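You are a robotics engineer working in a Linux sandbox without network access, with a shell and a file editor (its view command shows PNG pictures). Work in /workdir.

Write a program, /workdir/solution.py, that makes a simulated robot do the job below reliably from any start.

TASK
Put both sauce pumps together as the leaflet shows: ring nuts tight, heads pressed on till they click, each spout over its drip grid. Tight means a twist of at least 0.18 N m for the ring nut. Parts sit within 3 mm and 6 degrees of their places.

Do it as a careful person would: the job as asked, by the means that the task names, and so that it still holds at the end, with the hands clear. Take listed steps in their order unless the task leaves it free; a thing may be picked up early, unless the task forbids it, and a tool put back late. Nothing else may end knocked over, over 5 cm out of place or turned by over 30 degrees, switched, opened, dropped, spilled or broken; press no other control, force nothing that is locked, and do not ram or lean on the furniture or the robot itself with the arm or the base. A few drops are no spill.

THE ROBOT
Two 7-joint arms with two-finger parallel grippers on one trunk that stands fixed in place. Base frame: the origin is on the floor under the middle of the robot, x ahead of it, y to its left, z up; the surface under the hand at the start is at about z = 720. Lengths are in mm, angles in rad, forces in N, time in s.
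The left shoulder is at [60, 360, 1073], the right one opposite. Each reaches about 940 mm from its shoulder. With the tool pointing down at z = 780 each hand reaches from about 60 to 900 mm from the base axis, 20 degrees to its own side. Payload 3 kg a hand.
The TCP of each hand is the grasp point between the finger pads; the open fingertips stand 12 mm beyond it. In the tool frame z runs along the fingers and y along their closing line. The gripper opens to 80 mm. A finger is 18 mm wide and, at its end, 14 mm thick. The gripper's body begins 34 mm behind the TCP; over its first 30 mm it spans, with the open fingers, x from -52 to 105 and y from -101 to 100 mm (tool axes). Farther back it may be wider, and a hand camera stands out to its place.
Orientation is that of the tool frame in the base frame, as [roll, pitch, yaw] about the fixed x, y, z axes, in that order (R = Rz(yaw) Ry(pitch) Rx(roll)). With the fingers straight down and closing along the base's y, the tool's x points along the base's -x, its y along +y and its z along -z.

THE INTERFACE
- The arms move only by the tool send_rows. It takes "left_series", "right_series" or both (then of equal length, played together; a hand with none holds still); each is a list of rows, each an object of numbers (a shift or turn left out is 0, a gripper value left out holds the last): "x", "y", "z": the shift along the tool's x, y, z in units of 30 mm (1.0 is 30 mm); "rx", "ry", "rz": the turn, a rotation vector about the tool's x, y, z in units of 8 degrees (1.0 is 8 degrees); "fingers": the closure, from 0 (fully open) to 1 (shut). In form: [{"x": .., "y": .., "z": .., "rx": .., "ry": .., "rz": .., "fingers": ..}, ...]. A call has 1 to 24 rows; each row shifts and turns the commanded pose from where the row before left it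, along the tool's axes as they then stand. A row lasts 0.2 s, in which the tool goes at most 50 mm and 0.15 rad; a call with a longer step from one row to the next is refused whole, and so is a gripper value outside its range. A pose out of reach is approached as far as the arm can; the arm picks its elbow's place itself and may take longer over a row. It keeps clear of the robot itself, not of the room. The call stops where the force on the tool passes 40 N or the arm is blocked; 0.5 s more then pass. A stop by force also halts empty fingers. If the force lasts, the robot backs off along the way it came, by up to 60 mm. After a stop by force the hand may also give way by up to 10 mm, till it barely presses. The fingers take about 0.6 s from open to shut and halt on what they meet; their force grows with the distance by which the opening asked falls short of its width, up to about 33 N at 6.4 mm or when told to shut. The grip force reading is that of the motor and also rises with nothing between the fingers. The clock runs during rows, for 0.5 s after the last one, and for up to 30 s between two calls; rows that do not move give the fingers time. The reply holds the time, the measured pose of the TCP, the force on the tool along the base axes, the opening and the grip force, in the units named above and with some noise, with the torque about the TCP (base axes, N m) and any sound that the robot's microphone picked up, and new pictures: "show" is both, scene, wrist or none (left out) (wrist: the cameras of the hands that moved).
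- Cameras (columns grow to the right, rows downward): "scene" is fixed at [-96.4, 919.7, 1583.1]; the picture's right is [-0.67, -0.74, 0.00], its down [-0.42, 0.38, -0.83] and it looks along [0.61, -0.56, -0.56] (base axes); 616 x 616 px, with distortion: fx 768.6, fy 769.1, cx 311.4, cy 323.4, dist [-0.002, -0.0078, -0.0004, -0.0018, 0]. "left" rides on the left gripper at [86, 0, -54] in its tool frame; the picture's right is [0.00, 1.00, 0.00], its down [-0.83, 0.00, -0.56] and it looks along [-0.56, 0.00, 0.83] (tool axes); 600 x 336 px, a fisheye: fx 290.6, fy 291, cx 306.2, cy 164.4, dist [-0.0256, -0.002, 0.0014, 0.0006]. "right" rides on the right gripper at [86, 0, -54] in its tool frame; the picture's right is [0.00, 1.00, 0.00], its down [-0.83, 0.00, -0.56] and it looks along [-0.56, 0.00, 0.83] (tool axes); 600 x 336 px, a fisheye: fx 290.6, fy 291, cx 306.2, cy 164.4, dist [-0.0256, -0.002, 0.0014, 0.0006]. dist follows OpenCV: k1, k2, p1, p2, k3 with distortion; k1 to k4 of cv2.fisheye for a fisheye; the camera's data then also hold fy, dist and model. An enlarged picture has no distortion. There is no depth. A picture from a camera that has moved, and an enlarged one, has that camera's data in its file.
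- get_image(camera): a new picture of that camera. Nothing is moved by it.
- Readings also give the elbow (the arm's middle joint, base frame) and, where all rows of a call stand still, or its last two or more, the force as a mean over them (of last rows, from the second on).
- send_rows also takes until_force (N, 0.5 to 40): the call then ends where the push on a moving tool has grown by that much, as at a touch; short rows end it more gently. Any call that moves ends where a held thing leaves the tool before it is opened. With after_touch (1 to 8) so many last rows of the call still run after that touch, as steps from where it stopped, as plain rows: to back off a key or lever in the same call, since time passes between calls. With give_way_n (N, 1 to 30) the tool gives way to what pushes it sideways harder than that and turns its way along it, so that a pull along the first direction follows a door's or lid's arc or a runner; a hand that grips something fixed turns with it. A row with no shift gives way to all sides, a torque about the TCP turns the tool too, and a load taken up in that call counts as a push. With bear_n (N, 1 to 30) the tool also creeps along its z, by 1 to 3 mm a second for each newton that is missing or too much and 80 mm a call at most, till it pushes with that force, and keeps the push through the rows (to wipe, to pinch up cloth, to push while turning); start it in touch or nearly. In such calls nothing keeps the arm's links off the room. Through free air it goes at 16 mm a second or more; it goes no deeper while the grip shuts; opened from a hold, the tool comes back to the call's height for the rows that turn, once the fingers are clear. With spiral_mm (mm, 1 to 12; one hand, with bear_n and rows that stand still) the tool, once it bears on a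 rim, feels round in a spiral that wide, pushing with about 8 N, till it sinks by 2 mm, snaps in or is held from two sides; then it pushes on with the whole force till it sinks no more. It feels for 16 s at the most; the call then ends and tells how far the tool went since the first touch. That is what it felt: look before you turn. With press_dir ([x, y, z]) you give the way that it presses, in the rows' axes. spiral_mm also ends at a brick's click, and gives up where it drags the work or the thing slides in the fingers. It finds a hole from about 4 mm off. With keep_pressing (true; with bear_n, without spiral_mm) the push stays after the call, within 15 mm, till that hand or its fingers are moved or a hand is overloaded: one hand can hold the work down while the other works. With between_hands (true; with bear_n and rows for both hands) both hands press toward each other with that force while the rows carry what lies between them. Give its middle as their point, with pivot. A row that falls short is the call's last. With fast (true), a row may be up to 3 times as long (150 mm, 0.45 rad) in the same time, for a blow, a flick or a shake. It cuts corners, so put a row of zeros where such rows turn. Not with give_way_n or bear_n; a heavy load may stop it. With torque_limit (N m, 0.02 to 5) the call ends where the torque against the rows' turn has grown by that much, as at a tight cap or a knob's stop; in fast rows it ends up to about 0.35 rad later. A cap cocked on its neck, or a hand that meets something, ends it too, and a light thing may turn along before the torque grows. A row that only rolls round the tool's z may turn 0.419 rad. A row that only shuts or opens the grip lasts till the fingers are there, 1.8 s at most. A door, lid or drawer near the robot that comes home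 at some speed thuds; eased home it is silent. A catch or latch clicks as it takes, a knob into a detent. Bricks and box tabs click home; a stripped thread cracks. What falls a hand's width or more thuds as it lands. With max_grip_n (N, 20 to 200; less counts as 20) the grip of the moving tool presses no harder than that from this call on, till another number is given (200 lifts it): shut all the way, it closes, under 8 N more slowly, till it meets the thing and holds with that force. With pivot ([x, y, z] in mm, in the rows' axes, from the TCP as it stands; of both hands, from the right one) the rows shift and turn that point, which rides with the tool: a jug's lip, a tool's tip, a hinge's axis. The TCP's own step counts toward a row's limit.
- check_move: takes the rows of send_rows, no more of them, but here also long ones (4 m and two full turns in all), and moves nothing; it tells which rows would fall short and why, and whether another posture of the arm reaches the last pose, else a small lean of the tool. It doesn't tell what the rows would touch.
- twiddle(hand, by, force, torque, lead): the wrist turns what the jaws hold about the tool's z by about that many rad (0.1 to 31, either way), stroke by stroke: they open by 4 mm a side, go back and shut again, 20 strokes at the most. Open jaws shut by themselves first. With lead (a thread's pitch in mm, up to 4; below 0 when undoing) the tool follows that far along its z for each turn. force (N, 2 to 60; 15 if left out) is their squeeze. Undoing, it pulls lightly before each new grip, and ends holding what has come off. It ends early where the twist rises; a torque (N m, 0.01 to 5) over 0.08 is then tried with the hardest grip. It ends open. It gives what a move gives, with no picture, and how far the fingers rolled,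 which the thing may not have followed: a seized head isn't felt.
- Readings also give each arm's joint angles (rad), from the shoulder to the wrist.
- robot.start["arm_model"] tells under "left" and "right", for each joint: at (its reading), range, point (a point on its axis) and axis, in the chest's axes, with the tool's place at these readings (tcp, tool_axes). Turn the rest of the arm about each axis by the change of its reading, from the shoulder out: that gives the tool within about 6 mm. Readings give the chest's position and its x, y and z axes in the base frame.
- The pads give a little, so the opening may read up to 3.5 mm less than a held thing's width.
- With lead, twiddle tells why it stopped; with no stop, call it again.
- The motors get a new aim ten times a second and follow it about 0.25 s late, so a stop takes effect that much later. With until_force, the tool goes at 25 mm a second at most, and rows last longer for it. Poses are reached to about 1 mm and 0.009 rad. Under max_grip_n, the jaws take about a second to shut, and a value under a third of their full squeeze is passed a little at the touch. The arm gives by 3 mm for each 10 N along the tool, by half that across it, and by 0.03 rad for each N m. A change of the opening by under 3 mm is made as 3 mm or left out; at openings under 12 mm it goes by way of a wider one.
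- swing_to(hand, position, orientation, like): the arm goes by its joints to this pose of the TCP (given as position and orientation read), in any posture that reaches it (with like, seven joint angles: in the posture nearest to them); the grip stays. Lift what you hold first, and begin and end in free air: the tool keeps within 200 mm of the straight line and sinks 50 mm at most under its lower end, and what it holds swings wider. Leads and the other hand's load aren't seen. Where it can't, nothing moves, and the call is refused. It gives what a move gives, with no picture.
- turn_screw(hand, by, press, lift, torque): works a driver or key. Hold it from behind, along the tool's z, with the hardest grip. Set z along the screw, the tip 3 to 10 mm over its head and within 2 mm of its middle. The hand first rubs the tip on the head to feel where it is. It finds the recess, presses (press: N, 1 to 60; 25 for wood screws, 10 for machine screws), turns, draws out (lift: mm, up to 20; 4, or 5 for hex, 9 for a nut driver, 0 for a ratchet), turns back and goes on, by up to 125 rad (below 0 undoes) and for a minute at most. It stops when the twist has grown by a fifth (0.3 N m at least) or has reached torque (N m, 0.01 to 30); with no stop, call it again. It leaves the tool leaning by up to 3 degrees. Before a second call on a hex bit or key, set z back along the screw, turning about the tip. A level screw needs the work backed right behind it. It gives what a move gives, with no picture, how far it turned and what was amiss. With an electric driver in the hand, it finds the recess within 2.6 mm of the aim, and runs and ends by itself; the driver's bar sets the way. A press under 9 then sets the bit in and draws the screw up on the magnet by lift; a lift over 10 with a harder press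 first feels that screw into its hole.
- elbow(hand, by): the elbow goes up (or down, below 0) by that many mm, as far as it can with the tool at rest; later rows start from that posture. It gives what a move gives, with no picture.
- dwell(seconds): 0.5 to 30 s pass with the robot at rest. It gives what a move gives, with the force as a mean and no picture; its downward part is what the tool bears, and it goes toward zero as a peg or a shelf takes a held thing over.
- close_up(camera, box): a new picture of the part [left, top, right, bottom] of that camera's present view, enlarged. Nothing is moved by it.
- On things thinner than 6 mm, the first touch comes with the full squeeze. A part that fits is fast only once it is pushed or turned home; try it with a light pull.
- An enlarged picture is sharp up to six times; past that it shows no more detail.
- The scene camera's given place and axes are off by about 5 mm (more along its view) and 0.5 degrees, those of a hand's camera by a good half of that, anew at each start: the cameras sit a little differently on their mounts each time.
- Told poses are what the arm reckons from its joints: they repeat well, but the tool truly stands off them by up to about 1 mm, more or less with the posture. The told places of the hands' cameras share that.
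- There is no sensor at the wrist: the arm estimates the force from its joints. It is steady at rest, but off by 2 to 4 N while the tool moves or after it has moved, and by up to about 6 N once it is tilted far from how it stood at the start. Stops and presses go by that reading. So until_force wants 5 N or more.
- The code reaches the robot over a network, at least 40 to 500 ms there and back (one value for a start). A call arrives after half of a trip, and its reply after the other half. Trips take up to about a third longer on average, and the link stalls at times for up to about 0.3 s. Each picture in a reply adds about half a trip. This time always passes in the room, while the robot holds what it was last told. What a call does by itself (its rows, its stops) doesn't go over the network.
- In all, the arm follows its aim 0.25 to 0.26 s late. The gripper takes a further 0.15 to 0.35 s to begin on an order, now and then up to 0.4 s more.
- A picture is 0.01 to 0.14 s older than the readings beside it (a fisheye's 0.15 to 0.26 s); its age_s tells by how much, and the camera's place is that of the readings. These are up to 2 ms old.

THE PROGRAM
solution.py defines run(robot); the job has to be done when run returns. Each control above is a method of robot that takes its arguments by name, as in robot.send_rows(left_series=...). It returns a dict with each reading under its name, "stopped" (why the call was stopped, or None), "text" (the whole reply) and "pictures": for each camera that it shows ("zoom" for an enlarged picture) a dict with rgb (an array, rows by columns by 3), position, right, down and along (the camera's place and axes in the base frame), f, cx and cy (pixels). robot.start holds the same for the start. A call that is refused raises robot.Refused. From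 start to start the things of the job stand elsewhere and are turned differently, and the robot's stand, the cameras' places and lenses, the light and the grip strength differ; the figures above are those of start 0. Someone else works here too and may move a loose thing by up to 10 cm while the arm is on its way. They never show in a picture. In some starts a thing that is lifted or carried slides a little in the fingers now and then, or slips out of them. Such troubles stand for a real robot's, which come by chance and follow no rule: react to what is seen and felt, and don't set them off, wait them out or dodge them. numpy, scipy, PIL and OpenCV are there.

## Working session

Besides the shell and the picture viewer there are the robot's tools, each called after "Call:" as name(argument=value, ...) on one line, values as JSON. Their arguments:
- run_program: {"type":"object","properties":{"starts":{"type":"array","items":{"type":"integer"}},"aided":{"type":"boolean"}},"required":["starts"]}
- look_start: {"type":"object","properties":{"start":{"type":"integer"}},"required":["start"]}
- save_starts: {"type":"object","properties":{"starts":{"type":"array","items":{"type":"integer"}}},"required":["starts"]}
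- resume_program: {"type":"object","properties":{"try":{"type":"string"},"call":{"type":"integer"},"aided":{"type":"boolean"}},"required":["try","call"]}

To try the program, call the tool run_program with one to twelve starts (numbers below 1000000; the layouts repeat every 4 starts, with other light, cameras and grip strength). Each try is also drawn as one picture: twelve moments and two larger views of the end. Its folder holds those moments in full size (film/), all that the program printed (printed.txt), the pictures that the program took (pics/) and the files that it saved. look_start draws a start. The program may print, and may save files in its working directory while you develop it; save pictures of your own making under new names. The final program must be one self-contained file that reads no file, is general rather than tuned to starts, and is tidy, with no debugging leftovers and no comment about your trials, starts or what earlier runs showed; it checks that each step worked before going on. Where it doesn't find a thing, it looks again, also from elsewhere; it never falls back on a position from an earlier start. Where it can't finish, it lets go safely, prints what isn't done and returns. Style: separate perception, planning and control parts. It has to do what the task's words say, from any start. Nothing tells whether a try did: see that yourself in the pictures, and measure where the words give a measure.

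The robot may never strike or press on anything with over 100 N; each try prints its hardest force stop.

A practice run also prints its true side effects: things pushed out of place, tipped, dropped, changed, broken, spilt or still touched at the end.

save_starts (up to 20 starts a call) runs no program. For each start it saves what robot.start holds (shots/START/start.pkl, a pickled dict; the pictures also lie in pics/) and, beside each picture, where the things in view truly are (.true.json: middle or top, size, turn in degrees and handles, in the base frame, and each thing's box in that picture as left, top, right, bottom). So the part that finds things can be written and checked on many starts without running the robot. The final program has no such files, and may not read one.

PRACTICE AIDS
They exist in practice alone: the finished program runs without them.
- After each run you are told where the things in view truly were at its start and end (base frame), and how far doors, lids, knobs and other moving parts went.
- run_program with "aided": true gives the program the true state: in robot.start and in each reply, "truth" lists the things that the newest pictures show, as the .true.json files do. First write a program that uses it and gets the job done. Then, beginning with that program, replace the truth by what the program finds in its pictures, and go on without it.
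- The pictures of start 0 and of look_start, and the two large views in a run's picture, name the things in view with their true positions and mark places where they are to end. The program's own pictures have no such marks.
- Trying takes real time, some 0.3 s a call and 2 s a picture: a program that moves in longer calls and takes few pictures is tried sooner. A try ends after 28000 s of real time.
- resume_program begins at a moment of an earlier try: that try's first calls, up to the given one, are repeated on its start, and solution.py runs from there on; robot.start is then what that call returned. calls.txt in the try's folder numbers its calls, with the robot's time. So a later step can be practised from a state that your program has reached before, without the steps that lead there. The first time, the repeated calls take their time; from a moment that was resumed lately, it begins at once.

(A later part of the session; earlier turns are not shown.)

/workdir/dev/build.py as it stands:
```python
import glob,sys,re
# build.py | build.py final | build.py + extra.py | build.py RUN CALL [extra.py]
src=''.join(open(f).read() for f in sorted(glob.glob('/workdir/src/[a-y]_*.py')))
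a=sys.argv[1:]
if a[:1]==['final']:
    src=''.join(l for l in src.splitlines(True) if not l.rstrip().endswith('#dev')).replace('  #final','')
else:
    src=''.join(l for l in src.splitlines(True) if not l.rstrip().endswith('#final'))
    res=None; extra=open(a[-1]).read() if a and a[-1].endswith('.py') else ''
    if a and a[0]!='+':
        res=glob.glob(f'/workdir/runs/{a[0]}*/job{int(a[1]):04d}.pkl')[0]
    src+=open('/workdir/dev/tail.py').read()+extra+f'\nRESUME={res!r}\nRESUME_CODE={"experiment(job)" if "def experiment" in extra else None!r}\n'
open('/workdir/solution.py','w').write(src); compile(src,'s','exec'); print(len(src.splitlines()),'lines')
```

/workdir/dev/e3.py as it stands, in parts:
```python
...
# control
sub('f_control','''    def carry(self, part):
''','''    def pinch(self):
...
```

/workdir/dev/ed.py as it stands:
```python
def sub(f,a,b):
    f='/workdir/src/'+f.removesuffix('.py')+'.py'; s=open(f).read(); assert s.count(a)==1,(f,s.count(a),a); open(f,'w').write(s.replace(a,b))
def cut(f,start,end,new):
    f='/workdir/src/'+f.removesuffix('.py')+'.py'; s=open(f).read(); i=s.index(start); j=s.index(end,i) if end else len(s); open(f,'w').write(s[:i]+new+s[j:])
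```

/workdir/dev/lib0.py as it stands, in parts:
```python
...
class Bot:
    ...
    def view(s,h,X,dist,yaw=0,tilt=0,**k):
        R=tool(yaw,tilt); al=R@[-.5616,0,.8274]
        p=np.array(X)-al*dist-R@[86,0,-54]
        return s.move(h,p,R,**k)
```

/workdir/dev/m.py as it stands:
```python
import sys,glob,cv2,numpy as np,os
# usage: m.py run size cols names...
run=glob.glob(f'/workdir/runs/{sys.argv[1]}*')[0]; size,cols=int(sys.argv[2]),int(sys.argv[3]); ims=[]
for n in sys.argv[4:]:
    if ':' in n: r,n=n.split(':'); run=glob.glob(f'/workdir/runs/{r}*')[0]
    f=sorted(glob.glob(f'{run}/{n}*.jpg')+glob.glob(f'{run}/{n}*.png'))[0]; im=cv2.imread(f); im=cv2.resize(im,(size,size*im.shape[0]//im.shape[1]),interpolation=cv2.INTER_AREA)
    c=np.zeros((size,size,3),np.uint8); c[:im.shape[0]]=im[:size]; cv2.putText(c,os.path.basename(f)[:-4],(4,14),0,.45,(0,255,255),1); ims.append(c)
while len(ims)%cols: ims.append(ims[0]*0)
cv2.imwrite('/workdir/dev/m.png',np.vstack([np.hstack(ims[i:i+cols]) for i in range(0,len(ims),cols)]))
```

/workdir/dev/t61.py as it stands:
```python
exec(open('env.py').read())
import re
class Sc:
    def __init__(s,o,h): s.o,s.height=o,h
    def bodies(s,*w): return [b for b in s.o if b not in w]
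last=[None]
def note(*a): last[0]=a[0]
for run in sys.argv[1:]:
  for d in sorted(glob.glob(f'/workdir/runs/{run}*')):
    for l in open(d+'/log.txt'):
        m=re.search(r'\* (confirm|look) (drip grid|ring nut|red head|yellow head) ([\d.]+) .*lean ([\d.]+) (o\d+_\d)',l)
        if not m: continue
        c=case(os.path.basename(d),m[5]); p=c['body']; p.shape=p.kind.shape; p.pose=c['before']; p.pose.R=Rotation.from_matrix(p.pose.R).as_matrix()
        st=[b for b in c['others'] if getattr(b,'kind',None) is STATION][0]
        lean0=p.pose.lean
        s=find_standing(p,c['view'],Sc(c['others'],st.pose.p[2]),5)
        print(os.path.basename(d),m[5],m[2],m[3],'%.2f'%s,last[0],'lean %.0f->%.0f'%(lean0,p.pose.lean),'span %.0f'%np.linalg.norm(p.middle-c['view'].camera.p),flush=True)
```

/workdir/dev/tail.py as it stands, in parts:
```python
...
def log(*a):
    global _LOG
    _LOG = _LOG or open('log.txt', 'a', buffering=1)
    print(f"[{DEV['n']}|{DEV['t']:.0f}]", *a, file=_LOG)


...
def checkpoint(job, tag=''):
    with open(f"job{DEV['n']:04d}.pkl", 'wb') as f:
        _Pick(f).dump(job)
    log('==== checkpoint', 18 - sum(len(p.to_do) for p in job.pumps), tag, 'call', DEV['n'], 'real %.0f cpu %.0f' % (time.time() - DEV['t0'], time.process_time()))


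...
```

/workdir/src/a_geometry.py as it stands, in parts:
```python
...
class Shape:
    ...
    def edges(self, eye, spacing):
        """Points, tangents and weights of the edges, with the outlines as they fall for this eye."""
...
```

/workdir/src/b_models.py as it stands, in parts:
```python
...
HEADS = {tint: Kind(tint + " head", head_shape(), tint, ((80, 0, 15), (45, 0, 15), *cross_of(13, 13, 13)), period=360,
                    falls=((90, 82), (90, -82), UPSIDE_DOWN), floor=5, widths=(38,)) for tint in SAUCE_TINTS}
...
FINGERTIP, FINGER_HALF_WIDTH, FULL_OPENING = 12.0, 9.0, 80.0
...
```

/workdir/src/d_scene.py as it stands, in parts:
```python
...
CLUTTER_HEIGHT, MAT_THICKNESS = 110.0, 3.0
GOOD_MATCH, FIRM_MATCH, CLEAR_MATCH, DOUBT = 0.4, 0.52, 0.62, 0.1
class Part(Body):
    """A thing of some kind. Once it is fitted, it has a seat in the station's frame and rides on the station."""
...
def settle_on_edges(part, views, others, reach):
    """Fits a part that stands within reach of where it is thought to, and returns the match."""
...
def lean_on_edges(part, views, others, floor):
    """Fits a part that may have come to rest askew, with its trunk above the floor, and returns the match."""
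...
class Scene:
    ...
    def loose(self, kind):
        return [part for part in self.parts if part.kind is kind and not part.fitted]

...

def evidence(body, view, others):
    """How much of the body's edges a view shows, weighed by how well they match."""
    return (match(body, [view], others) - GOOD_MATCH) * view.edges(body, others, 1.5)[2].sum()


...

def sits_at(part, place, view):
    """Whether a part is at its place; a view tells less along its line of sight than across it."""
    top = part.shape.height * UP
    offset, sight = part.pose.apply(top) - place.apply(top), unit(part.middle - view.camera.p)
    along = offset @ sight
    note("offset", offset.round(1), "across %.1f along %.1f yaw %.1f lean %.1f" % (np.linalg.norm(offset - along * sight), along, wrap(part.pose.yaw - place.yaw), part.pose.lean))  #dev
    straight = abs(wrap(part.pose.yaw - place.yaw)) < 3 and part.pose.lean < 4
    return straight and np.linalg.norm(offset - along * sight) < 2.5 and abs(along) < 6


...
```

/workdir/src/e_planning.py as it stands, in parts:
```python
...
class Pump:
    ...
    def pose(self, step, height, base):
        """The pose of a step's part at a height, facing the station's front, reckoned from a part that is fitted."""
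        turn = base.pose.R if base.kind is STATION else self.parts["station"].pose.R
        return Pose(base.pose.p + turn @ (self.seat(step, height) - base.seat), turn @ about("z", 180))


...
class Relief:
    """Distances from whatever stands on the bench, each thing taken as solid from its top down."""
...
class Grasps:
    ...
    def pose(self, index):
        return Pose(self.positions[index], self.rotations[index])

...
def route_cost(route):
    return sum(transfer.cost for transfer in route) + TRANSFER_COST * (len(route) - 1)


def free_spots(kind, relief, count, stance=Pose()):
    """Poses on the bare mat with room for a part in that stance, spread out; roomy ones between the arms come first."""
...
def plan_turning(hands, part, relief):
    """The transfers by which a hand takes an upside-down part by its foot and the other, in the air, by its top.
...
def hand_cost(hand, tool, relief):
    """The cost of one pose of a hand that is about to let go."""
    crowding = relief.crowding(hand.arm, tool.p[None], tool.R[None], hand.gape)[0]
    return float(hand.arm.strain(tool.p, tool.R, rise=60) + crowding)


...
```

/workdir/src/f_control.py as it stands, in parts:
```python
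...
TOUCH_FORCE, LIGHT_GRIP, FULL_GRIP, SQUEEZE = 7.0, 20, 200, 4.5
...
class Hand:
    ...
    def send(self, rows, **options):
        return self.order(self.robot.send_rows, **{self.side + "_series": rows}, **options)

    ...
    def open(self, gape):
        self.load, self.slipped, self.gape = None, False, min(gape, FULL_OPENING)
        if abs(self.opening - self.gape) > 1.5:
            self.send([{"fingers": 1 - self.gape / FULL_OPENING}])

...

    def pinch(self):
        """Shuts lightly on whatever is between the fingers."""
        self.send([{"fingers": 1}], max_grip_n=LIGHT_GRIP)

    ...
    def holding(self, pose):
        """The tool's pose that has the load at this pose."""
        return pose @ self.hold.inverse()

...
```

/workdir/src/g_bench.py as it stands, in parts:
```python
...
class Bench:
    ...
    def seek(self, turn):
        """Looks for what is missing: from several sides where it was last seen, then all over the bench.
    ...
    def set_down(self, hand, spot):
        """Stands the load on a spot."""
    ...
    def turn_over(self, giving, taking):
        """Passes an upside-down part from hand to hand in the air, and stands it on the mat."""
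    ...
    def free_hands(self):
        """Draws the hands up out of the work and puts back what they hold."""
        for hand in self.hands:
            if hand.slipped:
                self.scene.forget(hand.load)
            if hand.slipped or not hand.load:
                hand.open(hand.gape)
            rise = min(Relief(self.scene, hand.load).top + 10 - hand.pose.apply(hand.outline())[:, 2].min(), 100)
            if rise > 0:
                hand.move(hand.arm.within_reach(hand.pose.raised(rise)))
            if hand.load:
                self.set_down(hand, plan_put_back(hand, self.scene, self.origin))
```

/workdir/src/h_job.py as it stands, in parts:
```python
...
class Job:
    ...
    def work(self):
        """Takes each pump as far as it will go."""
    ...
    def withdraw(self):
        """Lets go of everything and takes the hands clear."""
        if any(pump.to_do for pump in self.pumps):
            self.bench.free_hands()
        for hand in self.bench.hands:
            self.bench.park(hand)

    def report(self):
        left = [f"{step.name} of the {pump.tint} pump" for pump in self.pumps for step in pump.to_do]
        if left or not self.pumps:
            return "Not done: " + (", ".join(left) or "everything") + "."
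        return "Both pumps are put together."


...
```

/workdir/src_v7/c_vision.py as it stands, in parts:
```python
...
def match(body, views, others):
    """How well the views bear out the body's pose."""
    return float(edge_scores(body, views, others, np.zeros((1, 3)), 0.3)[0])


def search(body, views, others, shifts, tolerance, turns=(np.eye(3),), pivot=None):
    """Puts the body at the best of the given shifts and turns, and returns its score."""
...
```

```bash
cd /workdir/dev; python3 - <<'EOF'
from ed import *
cut('d_scene','def evidence(','def sits_at','''def evidence(body, score, view, others):
    """The length of the body's edges that a view shows, weighed by how well they match."""
    return (score - GOOD_MATCH) * view.edges(body, others, 1.5)[2].sum()


def find_standing(part, view, scene, reach):
    """Fits a part that stands on the mat, or else beside it, askew on its edge or the other way up.

    Returns the match."""
    others = scene.bodies(part)
    trials = [(settle_on_edges(part, [view], others, reach), part.pose)]
    if trials[0][0] < 0.75:
        trials.append((lean_on_edges(part, [view], others, scene.height - MAT_THICKNESS) - 0.15, part.pose))
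    score, part.pose = max(trials, key=lambda trial: trial[0])
    if part.kind.flip:
        twin = Part(part.kind, trials[0][1] @ part.kind.flip)
        rival = settle_on_edges(twin, [view], others, 2)
        note("flipped %.2f %.2f  %.0f %.0f" % (score, rival, evidence(part, score, view, others), evidence(twin, rival, view, others)))  #dev
        if rival > FIRM_MATCH and evidence(twin, rival, view, others) > 1.15 * evidence(part, score, view, others):
            score, part.pose = rival, twin.pose
    return score


''')
EOF
cat > r61.py <<'EOF'
import re,collections
R=collections.defaultdict(list)
for l in open('/tmp/a.txt').readlines()+[l for l in open('/tmp/b.txt') if l.startswith('032')]:
    m=re.search(r'o\d+_\d (\w+ \w+) ([\d.]+) ([\d.-]+) flipped ([\d.-]+) ([\d.-]+)  (-?\d+) (-?\d+) lean (\d+)->(\d+)',l)
    k=m[1].split()[1]; r=int(m[7])/max(int(m[6]),1); R[k].append(r)
    if r>0.75 or abs(float(m[2])-float(m[3]))>0.08: print(l.strip())
for k,v in R.items(): print(k,len(v),'ratio min %.2f med %.2f max %.2f'%(min(v),sorted(v)[len(v)//2],max(v)))
EOF
python3 t61.py 030 > /tmp/a.txt & python3 t61.py 032 033 034 035 > /tmp/b.txt; wait; python3 r61.py; grep -v '^032' /tmp/b.txt
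```

```text
030_start51 o0894_7 yellow head 0.87 0.87 flipped 0.87 0.67  137 103 lean 0->0 span 244
grid 47 ratio min -0.26 med 0.12 max 0.31
nut 46 ratio min 0.15 med 0.37 max 0.54
head 50 ratio min -138.00 med 0.58 max 0.75
033_start58 o0039_1 drip grid 0.78 0.77 flipped 0.77 0.38  86 -5 lean 0->0 span 241
033_start58 o0043_2 drip grid 1.01 1.00 flipped 1.00 0.59  140 35 lean 0->0 span 127
033_start58 o0075_5 drip grid 0.65 0.74 flipped 0.74 0.52  51 28 lean 180->180 span 124
033_start58 o0081_6 drip grid 0.44 0.93 flipped 0.93 0.54  93 33 lean 180->180 span 190
033_start58 o0085_7 drip grid 0.34 0.87 flipped 0.87 0.56  85 39 lean 180->180 span 191
033_start58 o0091_8 red head 0.87 0.87 flipped 0.87 0.61  134 74 lean 0->0 span 234
033_start58 o0095_9 red head 0.80 0.80 flipped 0.80 0.50  78 27 lean 0->0 span 150
033_start58 o0108_0 red head 0.06 0.08 flipped 0.08 0.09  -72 -100 lean 0->0 span 150
033_start58 o0112_1 red head 0.01 0.05 flipped 0.05 0.06  -91 -121 lean 0->0 span 149
033_start58 o0117_2 ring nut 0.84 0.83 flipped 0.83 0.49  124 28 lean 0->0 span 240
033_start58 o0122_3 ring nut 0.95 0.94 flipped 0.94 0.59  149 57 lean 0->0 span 130
033_start58 o0156_6 ring nut 0.83 0.82 flipped 0.82 0.64  128 72 lean 180->180 span 130
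033_start58 o0163_7 ring nut 0.50 0.68 flipped 0.68 0.54  89 37 lean 180->180 span 190
033_start58 o0167_8 ring nut 0.58 0.84 flipped 0.84 0.63  132 67 lean 180->180 span 190
034_start58 o0222_4 red head 0.82 0.82 flipped 0.63 0.82  84 121 lean 180->0 span 242
034_start58 o0231_5 red head 0.00 0.00 flipped 0.00 0.00  -0 -0 lean 180->180 span 356
034_start58 o0236_6 red head 0.70 0.88 flipped 0.66 0.88  97 133 lean 180->0 span 189
034_start58 o0239_7 red head 0.68 0.87 flipped 0.65 0.87  93 131 lean 180->0 span 189
035_start58 o0255_4 red head 0.87 0.87 flipped 0.87 0.60  133 71 lean 0->0 span 234
035_start58 o0259_5 red head 0.81 0.83 flipped 0.83 0.54  80 35 lean 0->0 span 143
```

```bash
cd /workdir/dev; cat > xi.py <<'EOF'

def invert(bench, part):
    global plan_put_back
    flip, keep = part.kind.flip, plan_put_back
    twin = Part(part.kind, part.pose @ flip)
    both = [T._replace(part=part, grasp=flip @ T.grasp, goal=T.goal @ flip) for T in plan_turning(bench.hands, twin, Relief(bench.scene, part))]
    note('route', both)
    assert np.isfinite(route_cost(both))
    def back(hand, scene, origin):
        relief = Relief(scene, hand.load)
        return min((s @ flip for s in free_spots(part.kind, relief, 12)), key=lambda g: hand_cost(hand, hand.holding(g), relief))
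    plan_put_back = back
    bench.turn_over(*both)
    plan_put_back = keep


def experiment(job):
    bench, scene = job.bench, job.bench.scene
    scene.last_seen = np.array([640., 210, 723]); bench.seek(0)
    part = scene.loose(HEADS['red'])[0]
    log('head lean', part.pose.lean)
    invert(bench, part)
    part.pose = part.pose @ part.kind.flip
    checkpoint(job)
    job.work()
    job.withdraw()
    print(job.report())
EOF
cd ..; python3 dev/build.py 034 239 dev/xi.py
```

```text
2621 lines
```

Call:
resume_program(try="034_start58", call=239)

```text
start 58: the program ran to its end; ended at 614 s after 177 calls; force stops 8, the hardest at 68 N; side effects: sp grid is still touched; picture: runs/036_start58/film.png
truly, at the start (base frame, mm): sauce station middle [820.0, 188.0, 769.0], turned -104.0 degrees; drip grid middle [598.0, 346.0, 730.0], turned -91.0 degrees; pump lid middle [890.0, 416.0, 738.0], turned -94.0 degrees; pump barrel middle [875.0, 562.0, 769.0], turned -89.0 degrees; valve ball middle [588.0, 192.0, 738.0], turned -56.0 degrees; spring middle [779.0, -140.0, 748.0], turned -113.0 degrees; plunger middle [785.0, 425.0, 762.0], turned -121.0 degrees; portion collar middle [779.0, 5.0, 729.0], turned -111.0 degrees; drip grid middle [620.0, 86.0, 730.0], turned -89.0 degrees; pump lid middle [879.0, -42.0, 738.0], turned -94.0 degrees; pump barrel middle [888.0, -143.0, 769.0], turned -125.0 degrees; valve ball middle [613.0, 155.0, 738.0], turned -56.0 degrees; spring middle [779.0, -188.0, 748.0], turned -98.0 degrees; plunger middle [746.0, 534.0, 762.0], turned -57.0 degrees; portion collar middle [731.0, 16.0, 729.0], turned -74.0 degrees; ring nut middle [700.0, 368.0, 736.0], turned -88.0 degrees
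truly, at the end (base frame, mm): sauce station middle [820.0, 188.0, 769.0], turned -104.0 degrees; drip grid middle [778.0, 258.0, 738.0], turned -105.0 degrees; pump lid middle [890.0, 416.0, 738.0], turned -94.0 degrees; pump barrel middle [875.0, 562.0, 769.0], turned -89.0 degrees; valve ball middle [588.0, 192.0, 738.0], turned -56.0 degrees; spring middle [779.0, -140.0, 748.0], turned -113.0 degrees; plunger middle [785.0, 425.0, 762.0], turned -121.0 degrees; portion collar middle [779.0, 5.0, 729.0], turned -111.0 degrees; drip grid middle [621.0, 77.0, 731.0], turned 0.0 degrees; pump lid middle [879.0, -42.0, 738.0], turned -94.0 degrees; pump barrel middle [888.0, -143.0, 769.0], turned -125.0 degrees; valve ball middle [613.0, 155.0, 738.0], turned -56.0 degrees; spring middle [779.0, -188.0, 748.0], turned -98.0 degrees; plunger middle [746.0, 534.0, 762.0], turned -57.0 degrees; portion collar middle [731.0, 16.0, 729.0], turned -74.0 degrees; ring nut middle [700.0, 368.0, 736.0], turned -88.0 degrees
id of the yellow pump: the left hand met something on its way
drip grid of the yellow pump: the left hand met something on its way
drip grid of the yellow pump: the left hand does not get where it is sent
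drip grid of the yellow pump: the left hand met something on its way
drip grid of the yellow pump: the left hand met something on its way
drip grid of the yellow pump: the left hand met something on its way
drip grid of the yellow pump: the left hand met something on its way
drip grid of the yellow pump: the left hand met something on its way
drip grid of the yellow pump: the left hand does not get where it is sent
drip grid of the yellow pump: the left hand does not get where it is sent
~~~~~~~~~~~~~~~~~~^^
  File "solution.py", line 2141, in free_hands
    self.set_down(hand, plan_put_back(hand, self.scene, self.origin))
    ~~~~~~~~~~~~~^^^^^^^^^^^^^^^^^^^^^^^^^^^^^^^^^^^^^^^^^^^^^^^^^^^^
  File "solution.py", line 2062, in set_down
    hand.trim(hand.holding(spot.raised(6)), 0.7)
    ~~~~~~~~~^^^^^^^^^^^^^^^^^^^^^^^^^^^^^^^^^^^
  File "solution.py", line 1818, in trim
    self.move(goal)
    ~~~~~~~~~^^^^^^
  File "solution.py", line 1810, in move
    raise Setback(f"the {self.side} hand met something on its way")
<run_path>.Setback: the left hand met something on its way
```

```bash
cd /workdir; cut -c1-190 runs/036*/log.txt | sed 's/stops so far.*//' | grep -nE '\*|route|STOP|====' | head -60
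```

```text
8:[248|370] * sighting red head 0.88 at [640.3 210.5 723. ] moved [0. 0. 0.] turned [0. 0. 0.] lean 0.0 o0248_1
9:[248|370] * sighting red head 0.58 at [640.  210.1 749. ] moved [0. 0. 0.] turned [0. 0. 0.] lean 180.0 o0248_2
10:[248|370] * sighting red head 0.53 at [645.1 198.6 741.9] moved [0. 0. 0.] turned [0. 0. 0.] lean 90.0 o0248_3
12:[248|370]   route red head pass left cost 0.7 tilt 0 yaw 0->-180 to [640.  -9. 943.]
13:[248|370]   route red head pass right cost 4.0 tilt 0 yaw -100->0 to [640.  -9. 943.]
19:[254|378] * flipped 0.87 0.59  134 69
20:[254|378] * confirm red head 0.87 at [640.6 210.5 723. ] moved [0.3 0.  0. ] turned [-0.  -0.  -0.4] lean 0.0 o0254_4
24:[258|382] * flipped 0.82 0.52  79 30
25:[258|382] * confirm red head 0.82 at [640.7 210.9 723. ] moved [0.2 0.4 0. ] turned [-0.   0.   0.1] lean 0.0 o0258_5
30:[262|387] * carry 0 []
39:[271|405] * in hand red head 0.77 at [639.6  -7.8 942.5] moved [-0.2  0.3 -0.2] turned [-0.1  0.3 -0.1] lean 90.0 o0271_6
48:[279|426] * carry 13 [227. 177. 102.  56.  51.]
51:[282|430] * in hand red head 0.77 at [636.9  -9.  774.9] moved [ 0.6 -1.7  1.2] turned [-0.6 -0.5  0.7] lean 179.4 o0282_7
53:[284|434] send_ r 10 {'until_force': 7.0} [635.1  -5.7 740.2] F [ 0.3 -1.   0.4] M [ 0.08 -0.1   0.2 ] w 37.8 STOP:stopped in row 10 (right hand): the force on the tool changed by as much as
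57:[288|437] * flipped 0.66 0.58  93 48
58:[288|437] * confirm red head 0.66 at [633.2  -7.  749. ] moved [-2.8  1.   0. ] turned [-0.  -0.  -3.2] lean 180.0 o0288_8
59:[288|437] ==== checkpoint 0  call 288 real 74 cpu 7
60:[288|437] ==== checkpoint 0  call 288 real 74 cpu 7
61:[288|437]   route drip grid carry left cost 5.4 tilt 25 yaw -1->-14 to [779. 258. 734.]
67:[294|446] * flipped 0.75 0.51  81 19
68:[294|446] * confirm drip grid 0.75 at [594.4 346.2 723. ] moved [-3.7 -0.1  0. ] turned [-0.   0.   0.4] lean 0.0 o0294_9
73:[299|450] * flipped 0.85 0.35  105 -8
74:[299|450] * confirm drip grid 0.85 at [591.4 346.6 723. ] moved [-2.9  0.4  0. ] turned [-0.  -0.  -0.2] lean 0.0 o0299_0
79:[303|456] * carry 13 [30. 30. 30. 87. 85.]
83:[307|460] * in hand drip grid 0.65 at [785.8 256.6 809.6] moved [ 6.3 -1.4  1. ] turned [-0.1 -0.2  0.1] lean 0.4 o0307_1
84:[307|460] * guide station 0.93 at [820.3 188.  723.8] moved [-0.2  0.8  0.8] turned [0. 0. 0.] lean 0.0 o0307_2
88:[311|464] * in hand drip grid 0.62 at [779.1 258.8 775.6] moved [ 0.5 -0.1 -0.1] turned [-0.1 -0.3 -0.1] lean 0.4 o0311_3
89:[311|464] * guide station 0.94 at [820.1 188.  724. ] moved [-0.2  0.   1. ] turned [-0.  0.  0.] lean 0.0 o0311_4
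92:[314|466] * in hand drip grid 0.71 at [778.3 258.9 745.8] moved [-0.1 -0.  -0.1] turned [ 0.   0.3 -0.1] lean 0.6 o0314_5
93:[314|466] * guide station 0.93 at [819.6 188.1 724.3] moved [-0.5  0.1  1.3] turned [ 0. -0. -0.] lean 0.0 o0314_6
98:[318|471] * lowered drip grid False short 0.1 [-1.7  0.4  2. ]
104:[324|476] * datum station 0.91 at [820.  187.8 724. ] moved [ 0.3 -0.3  1. ] turned [-0. -0.  0.] lean 0.0 o0324_7
105:[324|476] * review drip grid 0.79 at [777.5 258.  732. ] moved [-0.7 -0.4  0.1] turned [ 0.1  0.4 -0.3] lean 0.4 o0324_8
106:[324|476] * offset [-0.6 -0.4  0.1] across 0.6 along -0.4 yaw -0.3 lean 0.4
107:[324|476] ==== checkpoint 1  call 324 real 106 cpu 10
108:[324|476]   route drip grid pass right cost 0.5 tilt 0 yaw 92->135 to [640. -16. 943.]
109:[324|476]   route drip grid pass left cost 4.0 tilt -0 yaw -178->0 to [640. -16. 943.]
115:[330|486] * flipped 0.83 0.46  92 13
116:[330|486] * confirm drip grid 0.83 at [622.7  89.5 738. ] moved [2.5 2.8 0. ] turned [-0.  -0.   0.3] lean 180.0 o0330_9
121:[335|491] * flipped 0.92 0.54  96 33
122:[335|491] * confirm drip grid 0.92 at [621.9  89.4 738. ] moved [-0.8 -0.   0. ] turned [-0. -0.  0.] lean 180.0 o0335_0
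127:[339|496] * carry 33 [ 45.  61.  61.  61.  61.  61.  56.  45.  68. 143. 218.]
136:[348|520] * in hand drip grid 0.66 at [640.5 -17.7 943.8] moved [ 0.1 -1.3  0.8] turned [0.1 0.4 0.1] lean 90.1 o0348_1
147:[358|543] * carry 18 [205. 155.  80.  41.  61.  45.]
150:[361|548] * in hand drip grid 0.66 at [624.1  82.2 749.8] moved [0.1 2.6 1.8] turned [-0.1  0.4 -0.3] lean 0.4 o0361_2
151:[362|549] send_ l 1  [623.4  78.1 750.3] F [-0.4  1.5  2.3] M [-0.11 -0.03  0.2 ] w 50.0 STOP:stopped in row 1 (left hand): the force on the tool passed its limit at 49 N (the readings are f
152:[362|549] * SETBACK the left hand met something on its way
154:[363|551] * carry 7 [113.  63.  25.]
158:[367|555] * in hand drip grid -0.09 at [624.3  79.9 747.7] moved [ 0.1 -0.1 -0.1] turned [-0.2  0.  -0.2] lean 0.3 o0367_3
159:[368|556] send_ l 1  [624.3  78.5 750.8] F [-0.7  0.8 -0.2] M [-0.05 -0.03  0.09] w 49.3 STOP:stopped in row 1 (left hand): the force on the tool passed its limit at 55 N (the readings are f
160:[368|556] * SETBACK the left hand met something on its way
162:[369|558] * carry 6 [113.  63.]
166:[373|562] * in hand drip grid -0.08 at [624.3  79.7 747.9] moved [ 0.2 -0.1 -0.2] turned [-0.  -0.1 -0.4] lean 0.1 o0373_4
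168:[374|563] * SETBACK the left hand does not get where it is sent
170:[375|564] * carry 7 [106.  56.  25.]
173:[378|568] * in hand drip grid -0.03 at [624.3  80.2 748.3] moved [ 0.2  0.2 -0.1] turned [ 0.2 -0.2  0.4] lean 0.4 o0378_5
174:[379|569] send_ l 1  [623.   78.2 750.8] F [0.3 0.3 1.9] M [0.03 0.26 0.18] w 49.3 STOP:stopped in row 1 (left hand): the force on the tool passed its limit at 49 N (the readings are from af
175:[379|569] * SETBACK the left hand met something on its way
177:[380|570] * carry 7 [113.  63.  25.]
180:[383|574] * in hand drip grid -0.03 at [624.2  80.1 747.5] moved [ 0.2 -0.1 -0. ] turned [-0.3 -0.2  0.3] lean 0.6 o0383_6
```

View /workdir/runs/036_start58/film.png

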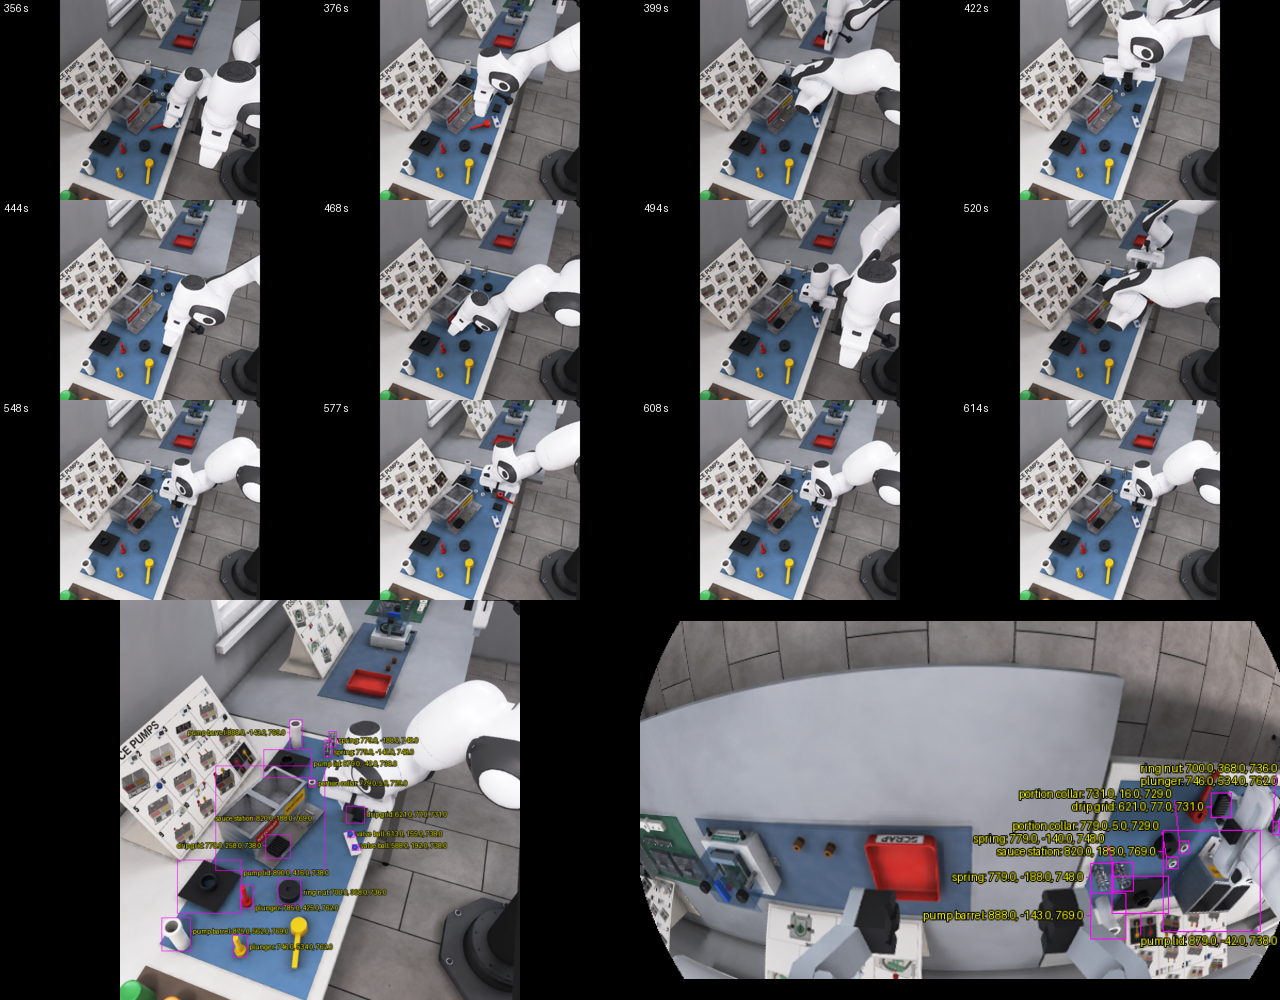

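```bash
cd /workdir; cut -c1-230 runs/036*/log.txt | sed 's/stops so far.*//' | sed -n 136,160p; python3 dev/m.py 036 420 3 o0288_8 o0330_9 o0348_1 o0361_2 o0367_3 o0373_4
```

```text
[348|520] * in hand drip grid 0.66 at [640.5 -17.7 943.8] moved [ 0.1 -1.3  0.8] turned [0.1 0.4 0.1] lean 90.1 o0348_1
[349|522] send_ l 2  [640.9  40.  943.6] F [-1.4  0.4 -0.3] M [0.08 0.09 0.15] w 60.1  
[350|523] send_ l 1  [640.7  40.  943.4] F [-1.   0.1 -0.2] M [0.1  0.13 0.11] w 60.1  
[351|524] send_ l 1  [640.7  40.  943.4] F [-1.   0.  -0.2] M [0.09 0.13 0.11] w 60.1  
[352|527] send_ l 11 {'until_force': 7.0} [639.8  -1.8 943.5] F [-1.1  1.4  0.3] M [0.4  0.27 0.03] w 60.1  
[353|528] send_ l 1 {'max_grip_n': 200, 'fingers': np.float64(0.43)} [639.8  -1.6 943.3] F [-0.9  0.2  1.4] M [0.36 0.17 0.06] w 49.3  
[354|529] send_ r 1 {'fingers': np.float64(0.38)} [640.3 -17.7 942.5] F [ 0.9 -1.1 -1.2] M [0.08 0.1  0.17] w 50.4  
[355|533] send_ r 17  [ 640.2 -217.2  943. ] F [-0.2  0.1 -0.8] M [-0.11  0.01 -0.03] w 50.4  
[356|538] send_ l 17  [639.6 199.7 943.9] F [ 0.4  0.7 -0.6] M [ 0.    0.16 -0.01] w 49.3  
[357|540] send_ r 3  [ 639.8 -217.1 1019.7] F [ 1.2 -0.4 -0.7] M [-0.07  0.14 -0.03] w 50.4  
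[358|543] swing r 0  [ 429.7 -449.9 1059.9] F [ 0.8 -0.5 -1.2] M [0.22 0.11 0.04] w 50.4  
[358|543] * carry 18 [205. 155.  80.  41.  61.  45.]
[359|547] send_ l 18  [623.8  80.3 764.2] F [ 0.3  0.8 -0.5] M [-0.01  0.21  0.04] w 49.3  
[360|548] send_ l 1  [623.9  80.2 764.1] F [ 0.4  0.9 -0.6] M [-0.01  0.22  0.03] w 49.3  
[361|548] * in hand drip grid 0.66 at [624.1  82.2 749.8] moved [0.1 2.6 1.8] turned [-0.1  0.4 -0.3] lean 0.4 o0361_2
[362|549] send_ l 1  [623.4  78.1 750.3] F [-0.4  1.5  2.3] M [-0.11 -0.03  0.2 ] w 50.0 STOP:stopped in row 1 (left hand): the force on the tool passed its limit at 49 N (the readings are from after the stop); the commanded pose 
[362|549] * SETBACK the left hand met something on its way
[363|551] send_ l 3  [623.4  77.9 850.1] F [-0.1  0.2 -0.7] M [0.06 0.16 0.06] w 49.3  
[363|551] * carry 7 [113.  63.  25.]
[364|553] send_ l 7  [624.1  78.1 761.9] F [-0.9  0.6 -0.3] M [-0.02 -0.05  0.16] w 49.3  
[365|554] send_ l 1  [624.1  77.9 762.2] F [-1.   0.5 -0.2] M [-0.01 -0.06  0.16] w 49.3  
[366|555] send_ l 1  [624.   78.  762.1] F [-1.1  0.5 -0.3] M [-0.01 -0.06  0.16] w 49.3  
[367|555] * in hand drip grid -0.09 at [624.3  79.9 747.7] moved [ 0.1 -0.1 -0.1] turned [-0.2  0.  -0.2] lean 0.3 o0367_3
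[368|556] send_ l 1  [624.3  78.5 750.8] F [-0.7  0.8 -0.2] M [-0.05 -0.03  0.09] w 49.3 STOP:stopped in row 1 (left hand): the force on the tool passed its limit at 55 N (the readings are from after the stop); the commanded pose 
[368|556] * SETBACK the left hand met something on its way
```

View /workdir/dev/m.png

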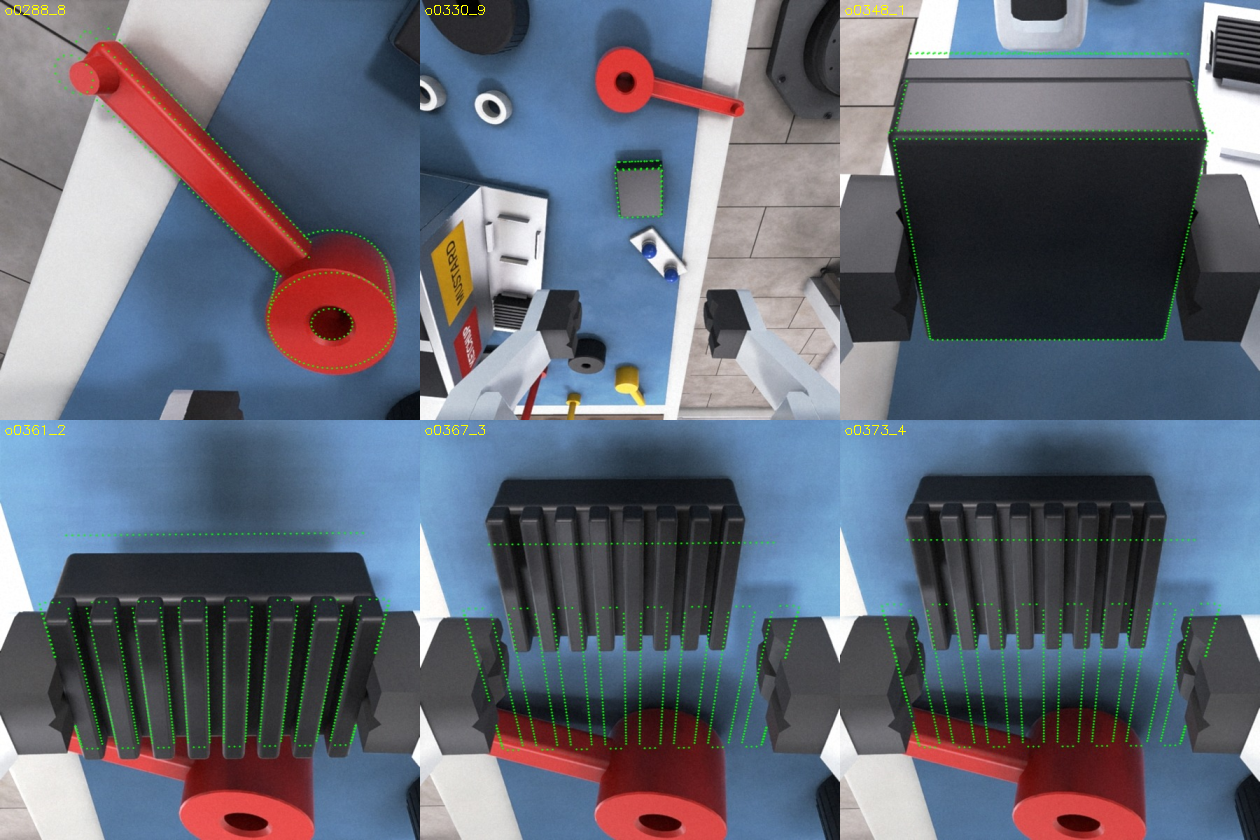

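```bash
cd /workdir; grep -E '^\[(361|362|363|368)\|' runs/036*/log.txt | cut -c1-900; grep -h 'left the tool' runs/03[0-2]*/log.txt | cut -c1-420 | head -5
```

```text
[361|548] * in hand drip grid 0.66 at [624.1  82.2 749.8] moved [0.1 2.6 1.8] turned [-0.1  0.4 -0.3] lean 0.4 o0361_2
[362|549] send_ l 1  [623.4  78.1 750.3] F [-0.4  1.5  2.3] M [-0.11 -0.03  0.2 ] w 50.0 STOP:stopped in row 1 (left hand): the force on the tool passed its limit at 49 N (the readings are from after the stop); the commanded pose is now the measured one stops so far: 2, the hardest at 49 N 
[362|549] * SETBACK the left hand met something on its way
[363|551] send_ l 3  [623.4  77.9 850.1] F [-0.1  0.2 -0.7] M [0.06 0.16 0.06] w 49.3  stops so far: 2, the hardest at 49 N 
[363|551] * carry 7 [113.  63.  25.]
[368|556] send_ l 1  [624.3  78.5 750.8] F [-0.7  0.8 -0.2] M [-0.05 -0.03  0.09] w 49.3 STOP:stopped in row 1 (left hand): the force on the tool passed its limit at 55 N (the readings are from after the stop); the commanded pose is now the measured one stops so far: 3, the hardest at 55 N 
[368|556] * SETBACK the left hand met something on its way
[201|310] send_ l 1  [595.   43.4 779.3] F [0.5 0.1 1.2] M [0.01 0.16 0.02] w 35.3 STOP:stopped in row 1 (left hand): the held thing left the tool; the commanded pose is now the measured one  
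[256|383] send_ l 1  [692.8  45.7 848.5] F [ 0.1  2.6 -0.4] M [-0.19 -0.06 -0.25] w 34.6 STOP:stopped in row 1 (left hand): the held thing left the tool; the commanded pose is now the measured one  
[392|553] send_ l 22  [853.2 -27.8 850.2] F [-0.7  2.7  1. ] M [-0.11  0.08 -0.45] w 18.3 STOP:stopped in row 8 (left hand): the held thing left the tool; the commanded pose is now the measured one  [ 0.5  1.2 -0.   0.9 -0.   0.4  0. ]
[878|1251] send_ l 23  [646.2 347.4 772. ] F [-1.5  0.5 -1.2] M [-0.06 -0.36  0.08] w 33.1 STOP:stopped in row 6 (left hand): the held thing left the tool; the commanded pose is now the measured one stops so far: 1, the hardest at 40 N [-0.2  0.6  0.2  2.1  0.4  0.4 -1.6]
[152|206] send_ r 1  [ 888.3 -142.2  850.4] F [-0.9 -0.4  0.2] M [-0.06  0.01 -0.02] w 34.6 STOP:stopped in row 1 (right hand): the held thing left the tool; the commanded pose is now the measured one  
```

```bash
cd /workdir/dev; python3 - <<'EOF'
from ed import *
sub('f_control','''    def pinch(self):''','''    def regrip(self):
        """Shuts a little further, which gives away fingers that a stop has halted as their load slipped out."""
        self.send([{"fingers": 1 - (self.grip - SQUEEZE) / FULL_OPENING}])

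    def pinch(self):''')
sub('g_bench','''            if hand.load:
                self.set_down(hand, plan_put_back(hand, self.scene, self.origin))''','''            if hand.load:
                hand.regrip()
                self.set_down(hand, plan_put_back(hand, self.scene, self.origin))''')
EOF
cat > xw.py <<'EOF'

def experiment(job):
    job.work()
    job.withdraw()
    print(job.report())
EOF
cd ..; python3 dev/build.py 036 324 dev/xw.py
```

```text
2604 lines
```

Call:
resume_program(try="036_start58", call=324)

```text
start 58: the program ran to its end; ended at 1902 s after 994 calls; force stops 0; side effects: none; picture: runs/037_start58/film.png
truly, at the start (base frame, mm): sauce station middle [820.0, 188.0, 769.0], turned -104.0 degrees; drip grid middle [598.0, 346.0, 730.0], turned -91.0 degrees; pump lid middle [890.0, 416.0, 738.0], turned -94.0 degrees; pump barrel middle [875.0, 562.0, 769.0], turned -89.0 degrees; valve ball middle [588.0, 192.0, 738.0], turned -56.0 degrees; spring middle [779.0, -140.0, 748.0], turned -113.0 degrees; plunger middle [785.0, 425.0, 762.0], turned -121.0 degrees; portion collar middle [779.0, 5.0, 729.0], turned -111.0 degrees; drip grid middle [620.0, 86.0, 730.0], turned -89.0 degrees; pump lid middle [879.0, -42.0, 738.0], turned -94.0 degrees; pump barrel middle [888.0, -143.0, 769.0], turned -125.0 degrees; valve ball middle [613.0, 155.0, 738.0], turned -56.0 degrees; spring middle [779.0, -188.0, 748.0], turned -98.0 degrees; plunger middle [746.0, 534.0, 762.0], turned -57.0 degrees; portion collar middle [731.0, 16.0, 729.0], turned -74.0 degrees; ring nut middle [700.0, 368.0, 736.0], turned -88.0 degrees
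truly, at the end (base frame, mm): sauce station middle [820.0, 187.0, 769.0], turned -104.0 degrees; drip grid middle [778.0, 258.0, 738.0], turned -105.0 degrees; pump lid middle [863.0, 236.0, 823.0], turned -105.0 degrees; pump barrel middle [834.0, 124.0, 805.0], turned -121.0 degrees; valve ball middle [834.0, 124.0, 769.0], turned -137.0 degrees; spring middle [835.0, 124.0, 791.0], turned -177.0 degrees; plunger middle [862.0, 236.0, 856.0], turned -71.0 degrees; portion collar middle [833.0, 125.0, 861.0], turned -134.0 degrees; drip grid middle [749.0, 147.0, 738.0], turned 76.0 degrees; pump lid middle [834.0, 124.0, 823.0], turned 165.0 degrees; valve ball middle [862.0, 236.0, 769.0], turned -67.0 degrees; spring middle [863.0, 236.0, 791.0], turned -162.0 degrees; plunger middle [833.0, 124.0, 856.0], turned -180.0 degrees; portion collar middle [862.0, 236.0, 861.0], turned -110.0 degrees; ring nut middle [863.0, 236.0, 842.0], turned 119.0 degrees; pump head middle [826.0, 245.0, 894.0], turned -104.0 degrees
barrel of the yellow pump: the barrel slipped out of the fingers
spring of the red pump: the spring slipped out of the fingers
ring nut of the yellow pump: the ring nut lies the other way up
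head of the red pump: the red head lies the other way up
head of the red pump: the red head is not seen at its place
Both pumps are put together.
```

```bash
cd /workdir; cut -c1-200 runs/037*/log.txt | sed 's/stops so far.*//' | grep -E '\*|route|STOP|====' | awk '/checkpoint 13/{p=1} /checkpoint 14/{p=0} /checkpoint 16/{p=1} /checkpoint 17/{p=0} p' | grep -vE 'twist|guide|carry [0-9]'
```

```text
[969|1384] ==== checkpoint 13  call 969 real 1402 cpu 74
[969|1384]   route ring nut pass right cost 0.3 tilt -5 yaw 20->-90 to [ 640.  -27. 1004.]
[969|1384]   route ring nut pass left cost 4.0 tilt -0 yaw 110->0 to [ 640.  -27. 1004.]
[975|1393] * flipped 0.57 0.83  49 125
[975|1393] * confirm ring nut 0.83 at [719.1 -46.2 723. ] moved [  0.8  -0.7 -26. ] turned [169.1  61.6   0. ] lean 0.0 o0975_0
[975|1393] * SETBACK the ring nut lies the other way up
[976|1394]   route ring nut carry left cost 4.2 tilt 10 yaw -30->16 to [833. 125. 837.]
[982|1404] * flipped 0.83 0.49  124 26
[982|1404] * confirm ring nut 0.83 at [719.5 -46.5 723. ] moved [ 0.3 -0.4  0. ] turned [ 0. -0. -0.] lean 0.0 o0982_1
[985|1407] * flipped 0.96 0.58  151 52
[985|1407] * confirm ring nut 0.96 at [719.3 -46.1 723. ] moved [-0.1  0.5  0. ] turned [-0. -0.  0.] lean 0.0 o0985_2
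[993|1418] * in hand ring nut 0.74 at [834.1 124.7 965.5] moved [0.2 0.1 0.8] turned [-0.  -0.1  0. ] lean 0.3 o0993_3
[996|1420] * in hand ring nut 0.74 at [833.  124.2 932.7] moved [-0.1  0.2  0.2] turned [-0. -0. -0.] lean 0.3 o0996_5
[1000|1423] * in hand ring nut 0.70 at [832.7 124.5 902.6] moved [ 0.   0.1 -0. ] turned [ 0.1 -0.   0. ] lean 0.1 o1000_7
[1005|1434] send_ l 11 {'until_force': 7.0} [832.9 124.3 862.8] F [-0.8  2.2  1.6] M [-0.29 -0.09  0.04] w 51.1 STOP:stopped in row 11 (left hand): the force on the tool changed by as much as was aske
[1005|1434] * lowered ring nut True short -0.2 [-0.8  2.2  1.6]
[1011|1448] * deepest 137.1972112555137 140.67146799886802
[1077|1580] send_ l 14 {'torque_limit': 0.38} [832.6 124.7 860.9] F [-1.1  2.1  0.2] M [ 0.09 -0.04 -0.01] w 51.1 STOP:stopped in row 7 (left hand): the torque grew by the amount asked; the commanded 
[1081|1586] send_ l 24 {'torque_limit': 0.38} [833.  124.3 860.3] F [0.3 3.2 0.8] M [-0.34  0.21 -0.02] w 50.8 STOP:stopped in row 5 (left hand): the torque grew by the amount asked; the commanded pos
[1087|1592] * datum lid 0.93 at [834.  124.3 808.4] moved [0.4 0.3 0.3] turned [ 0.   0.  -1.1] lean 0.0 o1087_9
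[1087|1592] * review ring nut 0.72 at [834.4 124.5 829.6] moved [ 0.4  0.2 -0.3] turned [ 0.  -0.2  0. ] lean 0.2 o1087_0
[1087|1592] * offset [ 0.3  0.2 -0.3] across 0.1 along 0.4 yaw 0.0 lean 0.2
[1157|1674] ==== checkpoint 16  call 1157 real 2287 cpu 85
[1157|1674]   route red head carry left cost 1.4 tilt 15 yaw -18->-14 to [863. 237. 888.]
[1162|1680] * flipped 0.80 0.84  117 169
[1162|1680] * confirm red head 0.84 at [632.3  -5.2 749. ] moved [-0.9  1.7 26. ] turned [-172.2   52.3   -0. ] lean 180.0 o1162_1
[1162|1680] * SETBACK the red head lies the other way up
[1163|1682]   route red head pass right cost 0.6 tilt -0 yaw 34->158 to [ 640.  -17. 1004.]
[1163|1682]   route red head pass left cost 4.0 tilt -0 yaw 124->0 to [ 640.  -17. 1004.]
[1172|1692] * flipped 0.82 0.82  158 119
[1172|1692] * confirm red head 0.82 at [633.1  -4.1 749. ] moved [0.7 1.1 0. ] turned [ 0.  -0.   2.6] lean 180.0 o1172_2
[1177|1697] * flipped 0.71 0.51  109 29
[1177|1697] * confirm red head 0.71 at [632.8  -3.2 749.7] moved [-0.3  0.9  0.7] turned [ 3.1 -7.  -0.8] lean 172.3 o1177_3
[1191|1724] * in hand red head 0.67 at [ 641.2  -18.7 1003.8] moved [-0.  -0.9 -0.2] turned [-0.4  0.2 -0.1] lean 89.9 o1191_4
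[1204|1756] * in hand red head 0.76 at [635.2  -2.6 748.8] moved [-1.3 -1.1 -1. ] turned [-1.4  1.1  0.3] lean 6.3 o1204_5
[1208|1761] send_ l 11 {'until_force': 7.0} [634.8  -1.9 742. ] F [0.6 1.6 0.7] M [-0.11  0.12  0.15] w 37.4 STOP:stopped in row 9 (left hand): the force on the tool changed by as much as was asked; t
[1213|1765] * flipped 0.71 0.47  65 19
[1213|1765] * confirm red head 0.71 at [635.8  -2.4 722.8] moved [-0.2 -0.5 -1.1] turned [-3.6  6.5  0.9] lean 0.7 o1213_6
[1213|1765]   route red head carry left cost 2.0 tilt 20 yaw 27->26 to [863. 237. 888.]
[1219|1776] * flipped 0.87 0.61  136 78
[1219|1776] * confirm red head 0.87 at [635.9  -2.  722.8] moved [0.1 0.4 0. ] turned [-0.   0.  -0.6] lean 0.7 o1219_7
[1223|1780] * flipped 0.80 0.59  107 60
[1223|1780] * confirm red head 0.80 at [636.3  -1.3 722.8] moved [0.5 0.8 0. ] turned [-0.  -0.  -0.5] lean 0.7 o1223_8
[1231|1792] * in hand red head 0.70 at [860.7 238.1 964.8] moved [-0.7 -0.1  0.4] turned [ 0.4  0.  -0.2] lean 0.2 o1231_9
[1236|1796] * in hand red head 0.69 at [863.9 237.6 931.9] moved [ 0.3  0.2 -0.2] turned [ 0.1 -0.   0.1] lean 0.2 o1236_1
[1240|1799] * in hand red head 0.65 at [863.5 236.7 901.8] moved [-0.   0.1 -0. ] turned [0.1 0.  0. ] lean 0.3 o1240_3
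[1243|1804] send_ l 14 {'until_force': 7.0} [864.6 237.  910.3] F [-2.5  2.3  2.4] M [-0.14 -0.14  0.17] w 37.4 STOP:stopped in row 13 (left hand): the force on the tool changed by as much as was aske
[1243|1804] * lowered head True short 2.5 [-2.5  2.3  2.4]
[1248|1812] * clicked True -8.597060542471354
[1255|1819] * datum ring nut 0.67 at [864.  236.  828.9] moved [ 1.2  0.4 -0.6] turned [-0. -0.  0.] lean 0.0 o1255_5
[1255|1819] * review red head 0.79 at [864.4 236.7 880.6] moved [0.4 0.6 0.7] turned [ 0.  -1.6  4.3] lean 1.6 o1255_6
[1255|1819] * offset [-0.3  0.6  0.7] across 0.8 along -0.6 yaw 4.3 lean 1.6
[1260|1825] * datum ring nut 0.66 at [864.  236.2 829.8] moved [1.2 0.5 0.3] turned [-0. -0.  0.] lean 0.0 o1260_7
[1260|1825] * review red head 0.68 at [864.3 234.9 881.6] moved [ 0.3 -1.3  0.8] turned [-1.1 -2.2  4.1] lean 2.4 o1260_8
[1260|1825] * offset [-0.7 -0.8  0.8] across 1.3 along -0.4 yaw 4.1 lean 2.4
[1264|1830] * datum ring nut 0.54 at [863.3 235.3 829.7] moved [ 0.5 -0.4  0.2] turned [ 0.  0. -0.] lean 0.0 o1264_9
[1264|1830] * review red head 0.79 at [862.1 234.7 879.6] moved [-1.3 -0.6 -1.1] turned [ 3.2 -2.   3.3] lean 3.7 o1264_0
[1264|1830] * offset [-2.2 -2.1 -1.2] across 2.0 along 2.5 yaw 3.3 lean 3.7
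[1264|1830] * SETBACK the red head is not seen at its place
[1270|1843] * clicked True -2.2970605424713995
[1277|1849] * datum ring nut 0.72 at [863.8 236.1 828.9] moved [ 1.   0.4 -0.6] turned [-0. -0.  0.] lean 0.0 o1277_1
[1277|1849] * review red head 0.79 at [865.6 236.7 879.9] moved [ 1.7  0.6 -0. ] turned [-0.6 -1.6  0.5] lean 1.8 o1277_2
[1277|1849] * offset [ 1.   0.9 -0. ] across 0.9 along 1.0 yaw 0.5 lean 1.8
```

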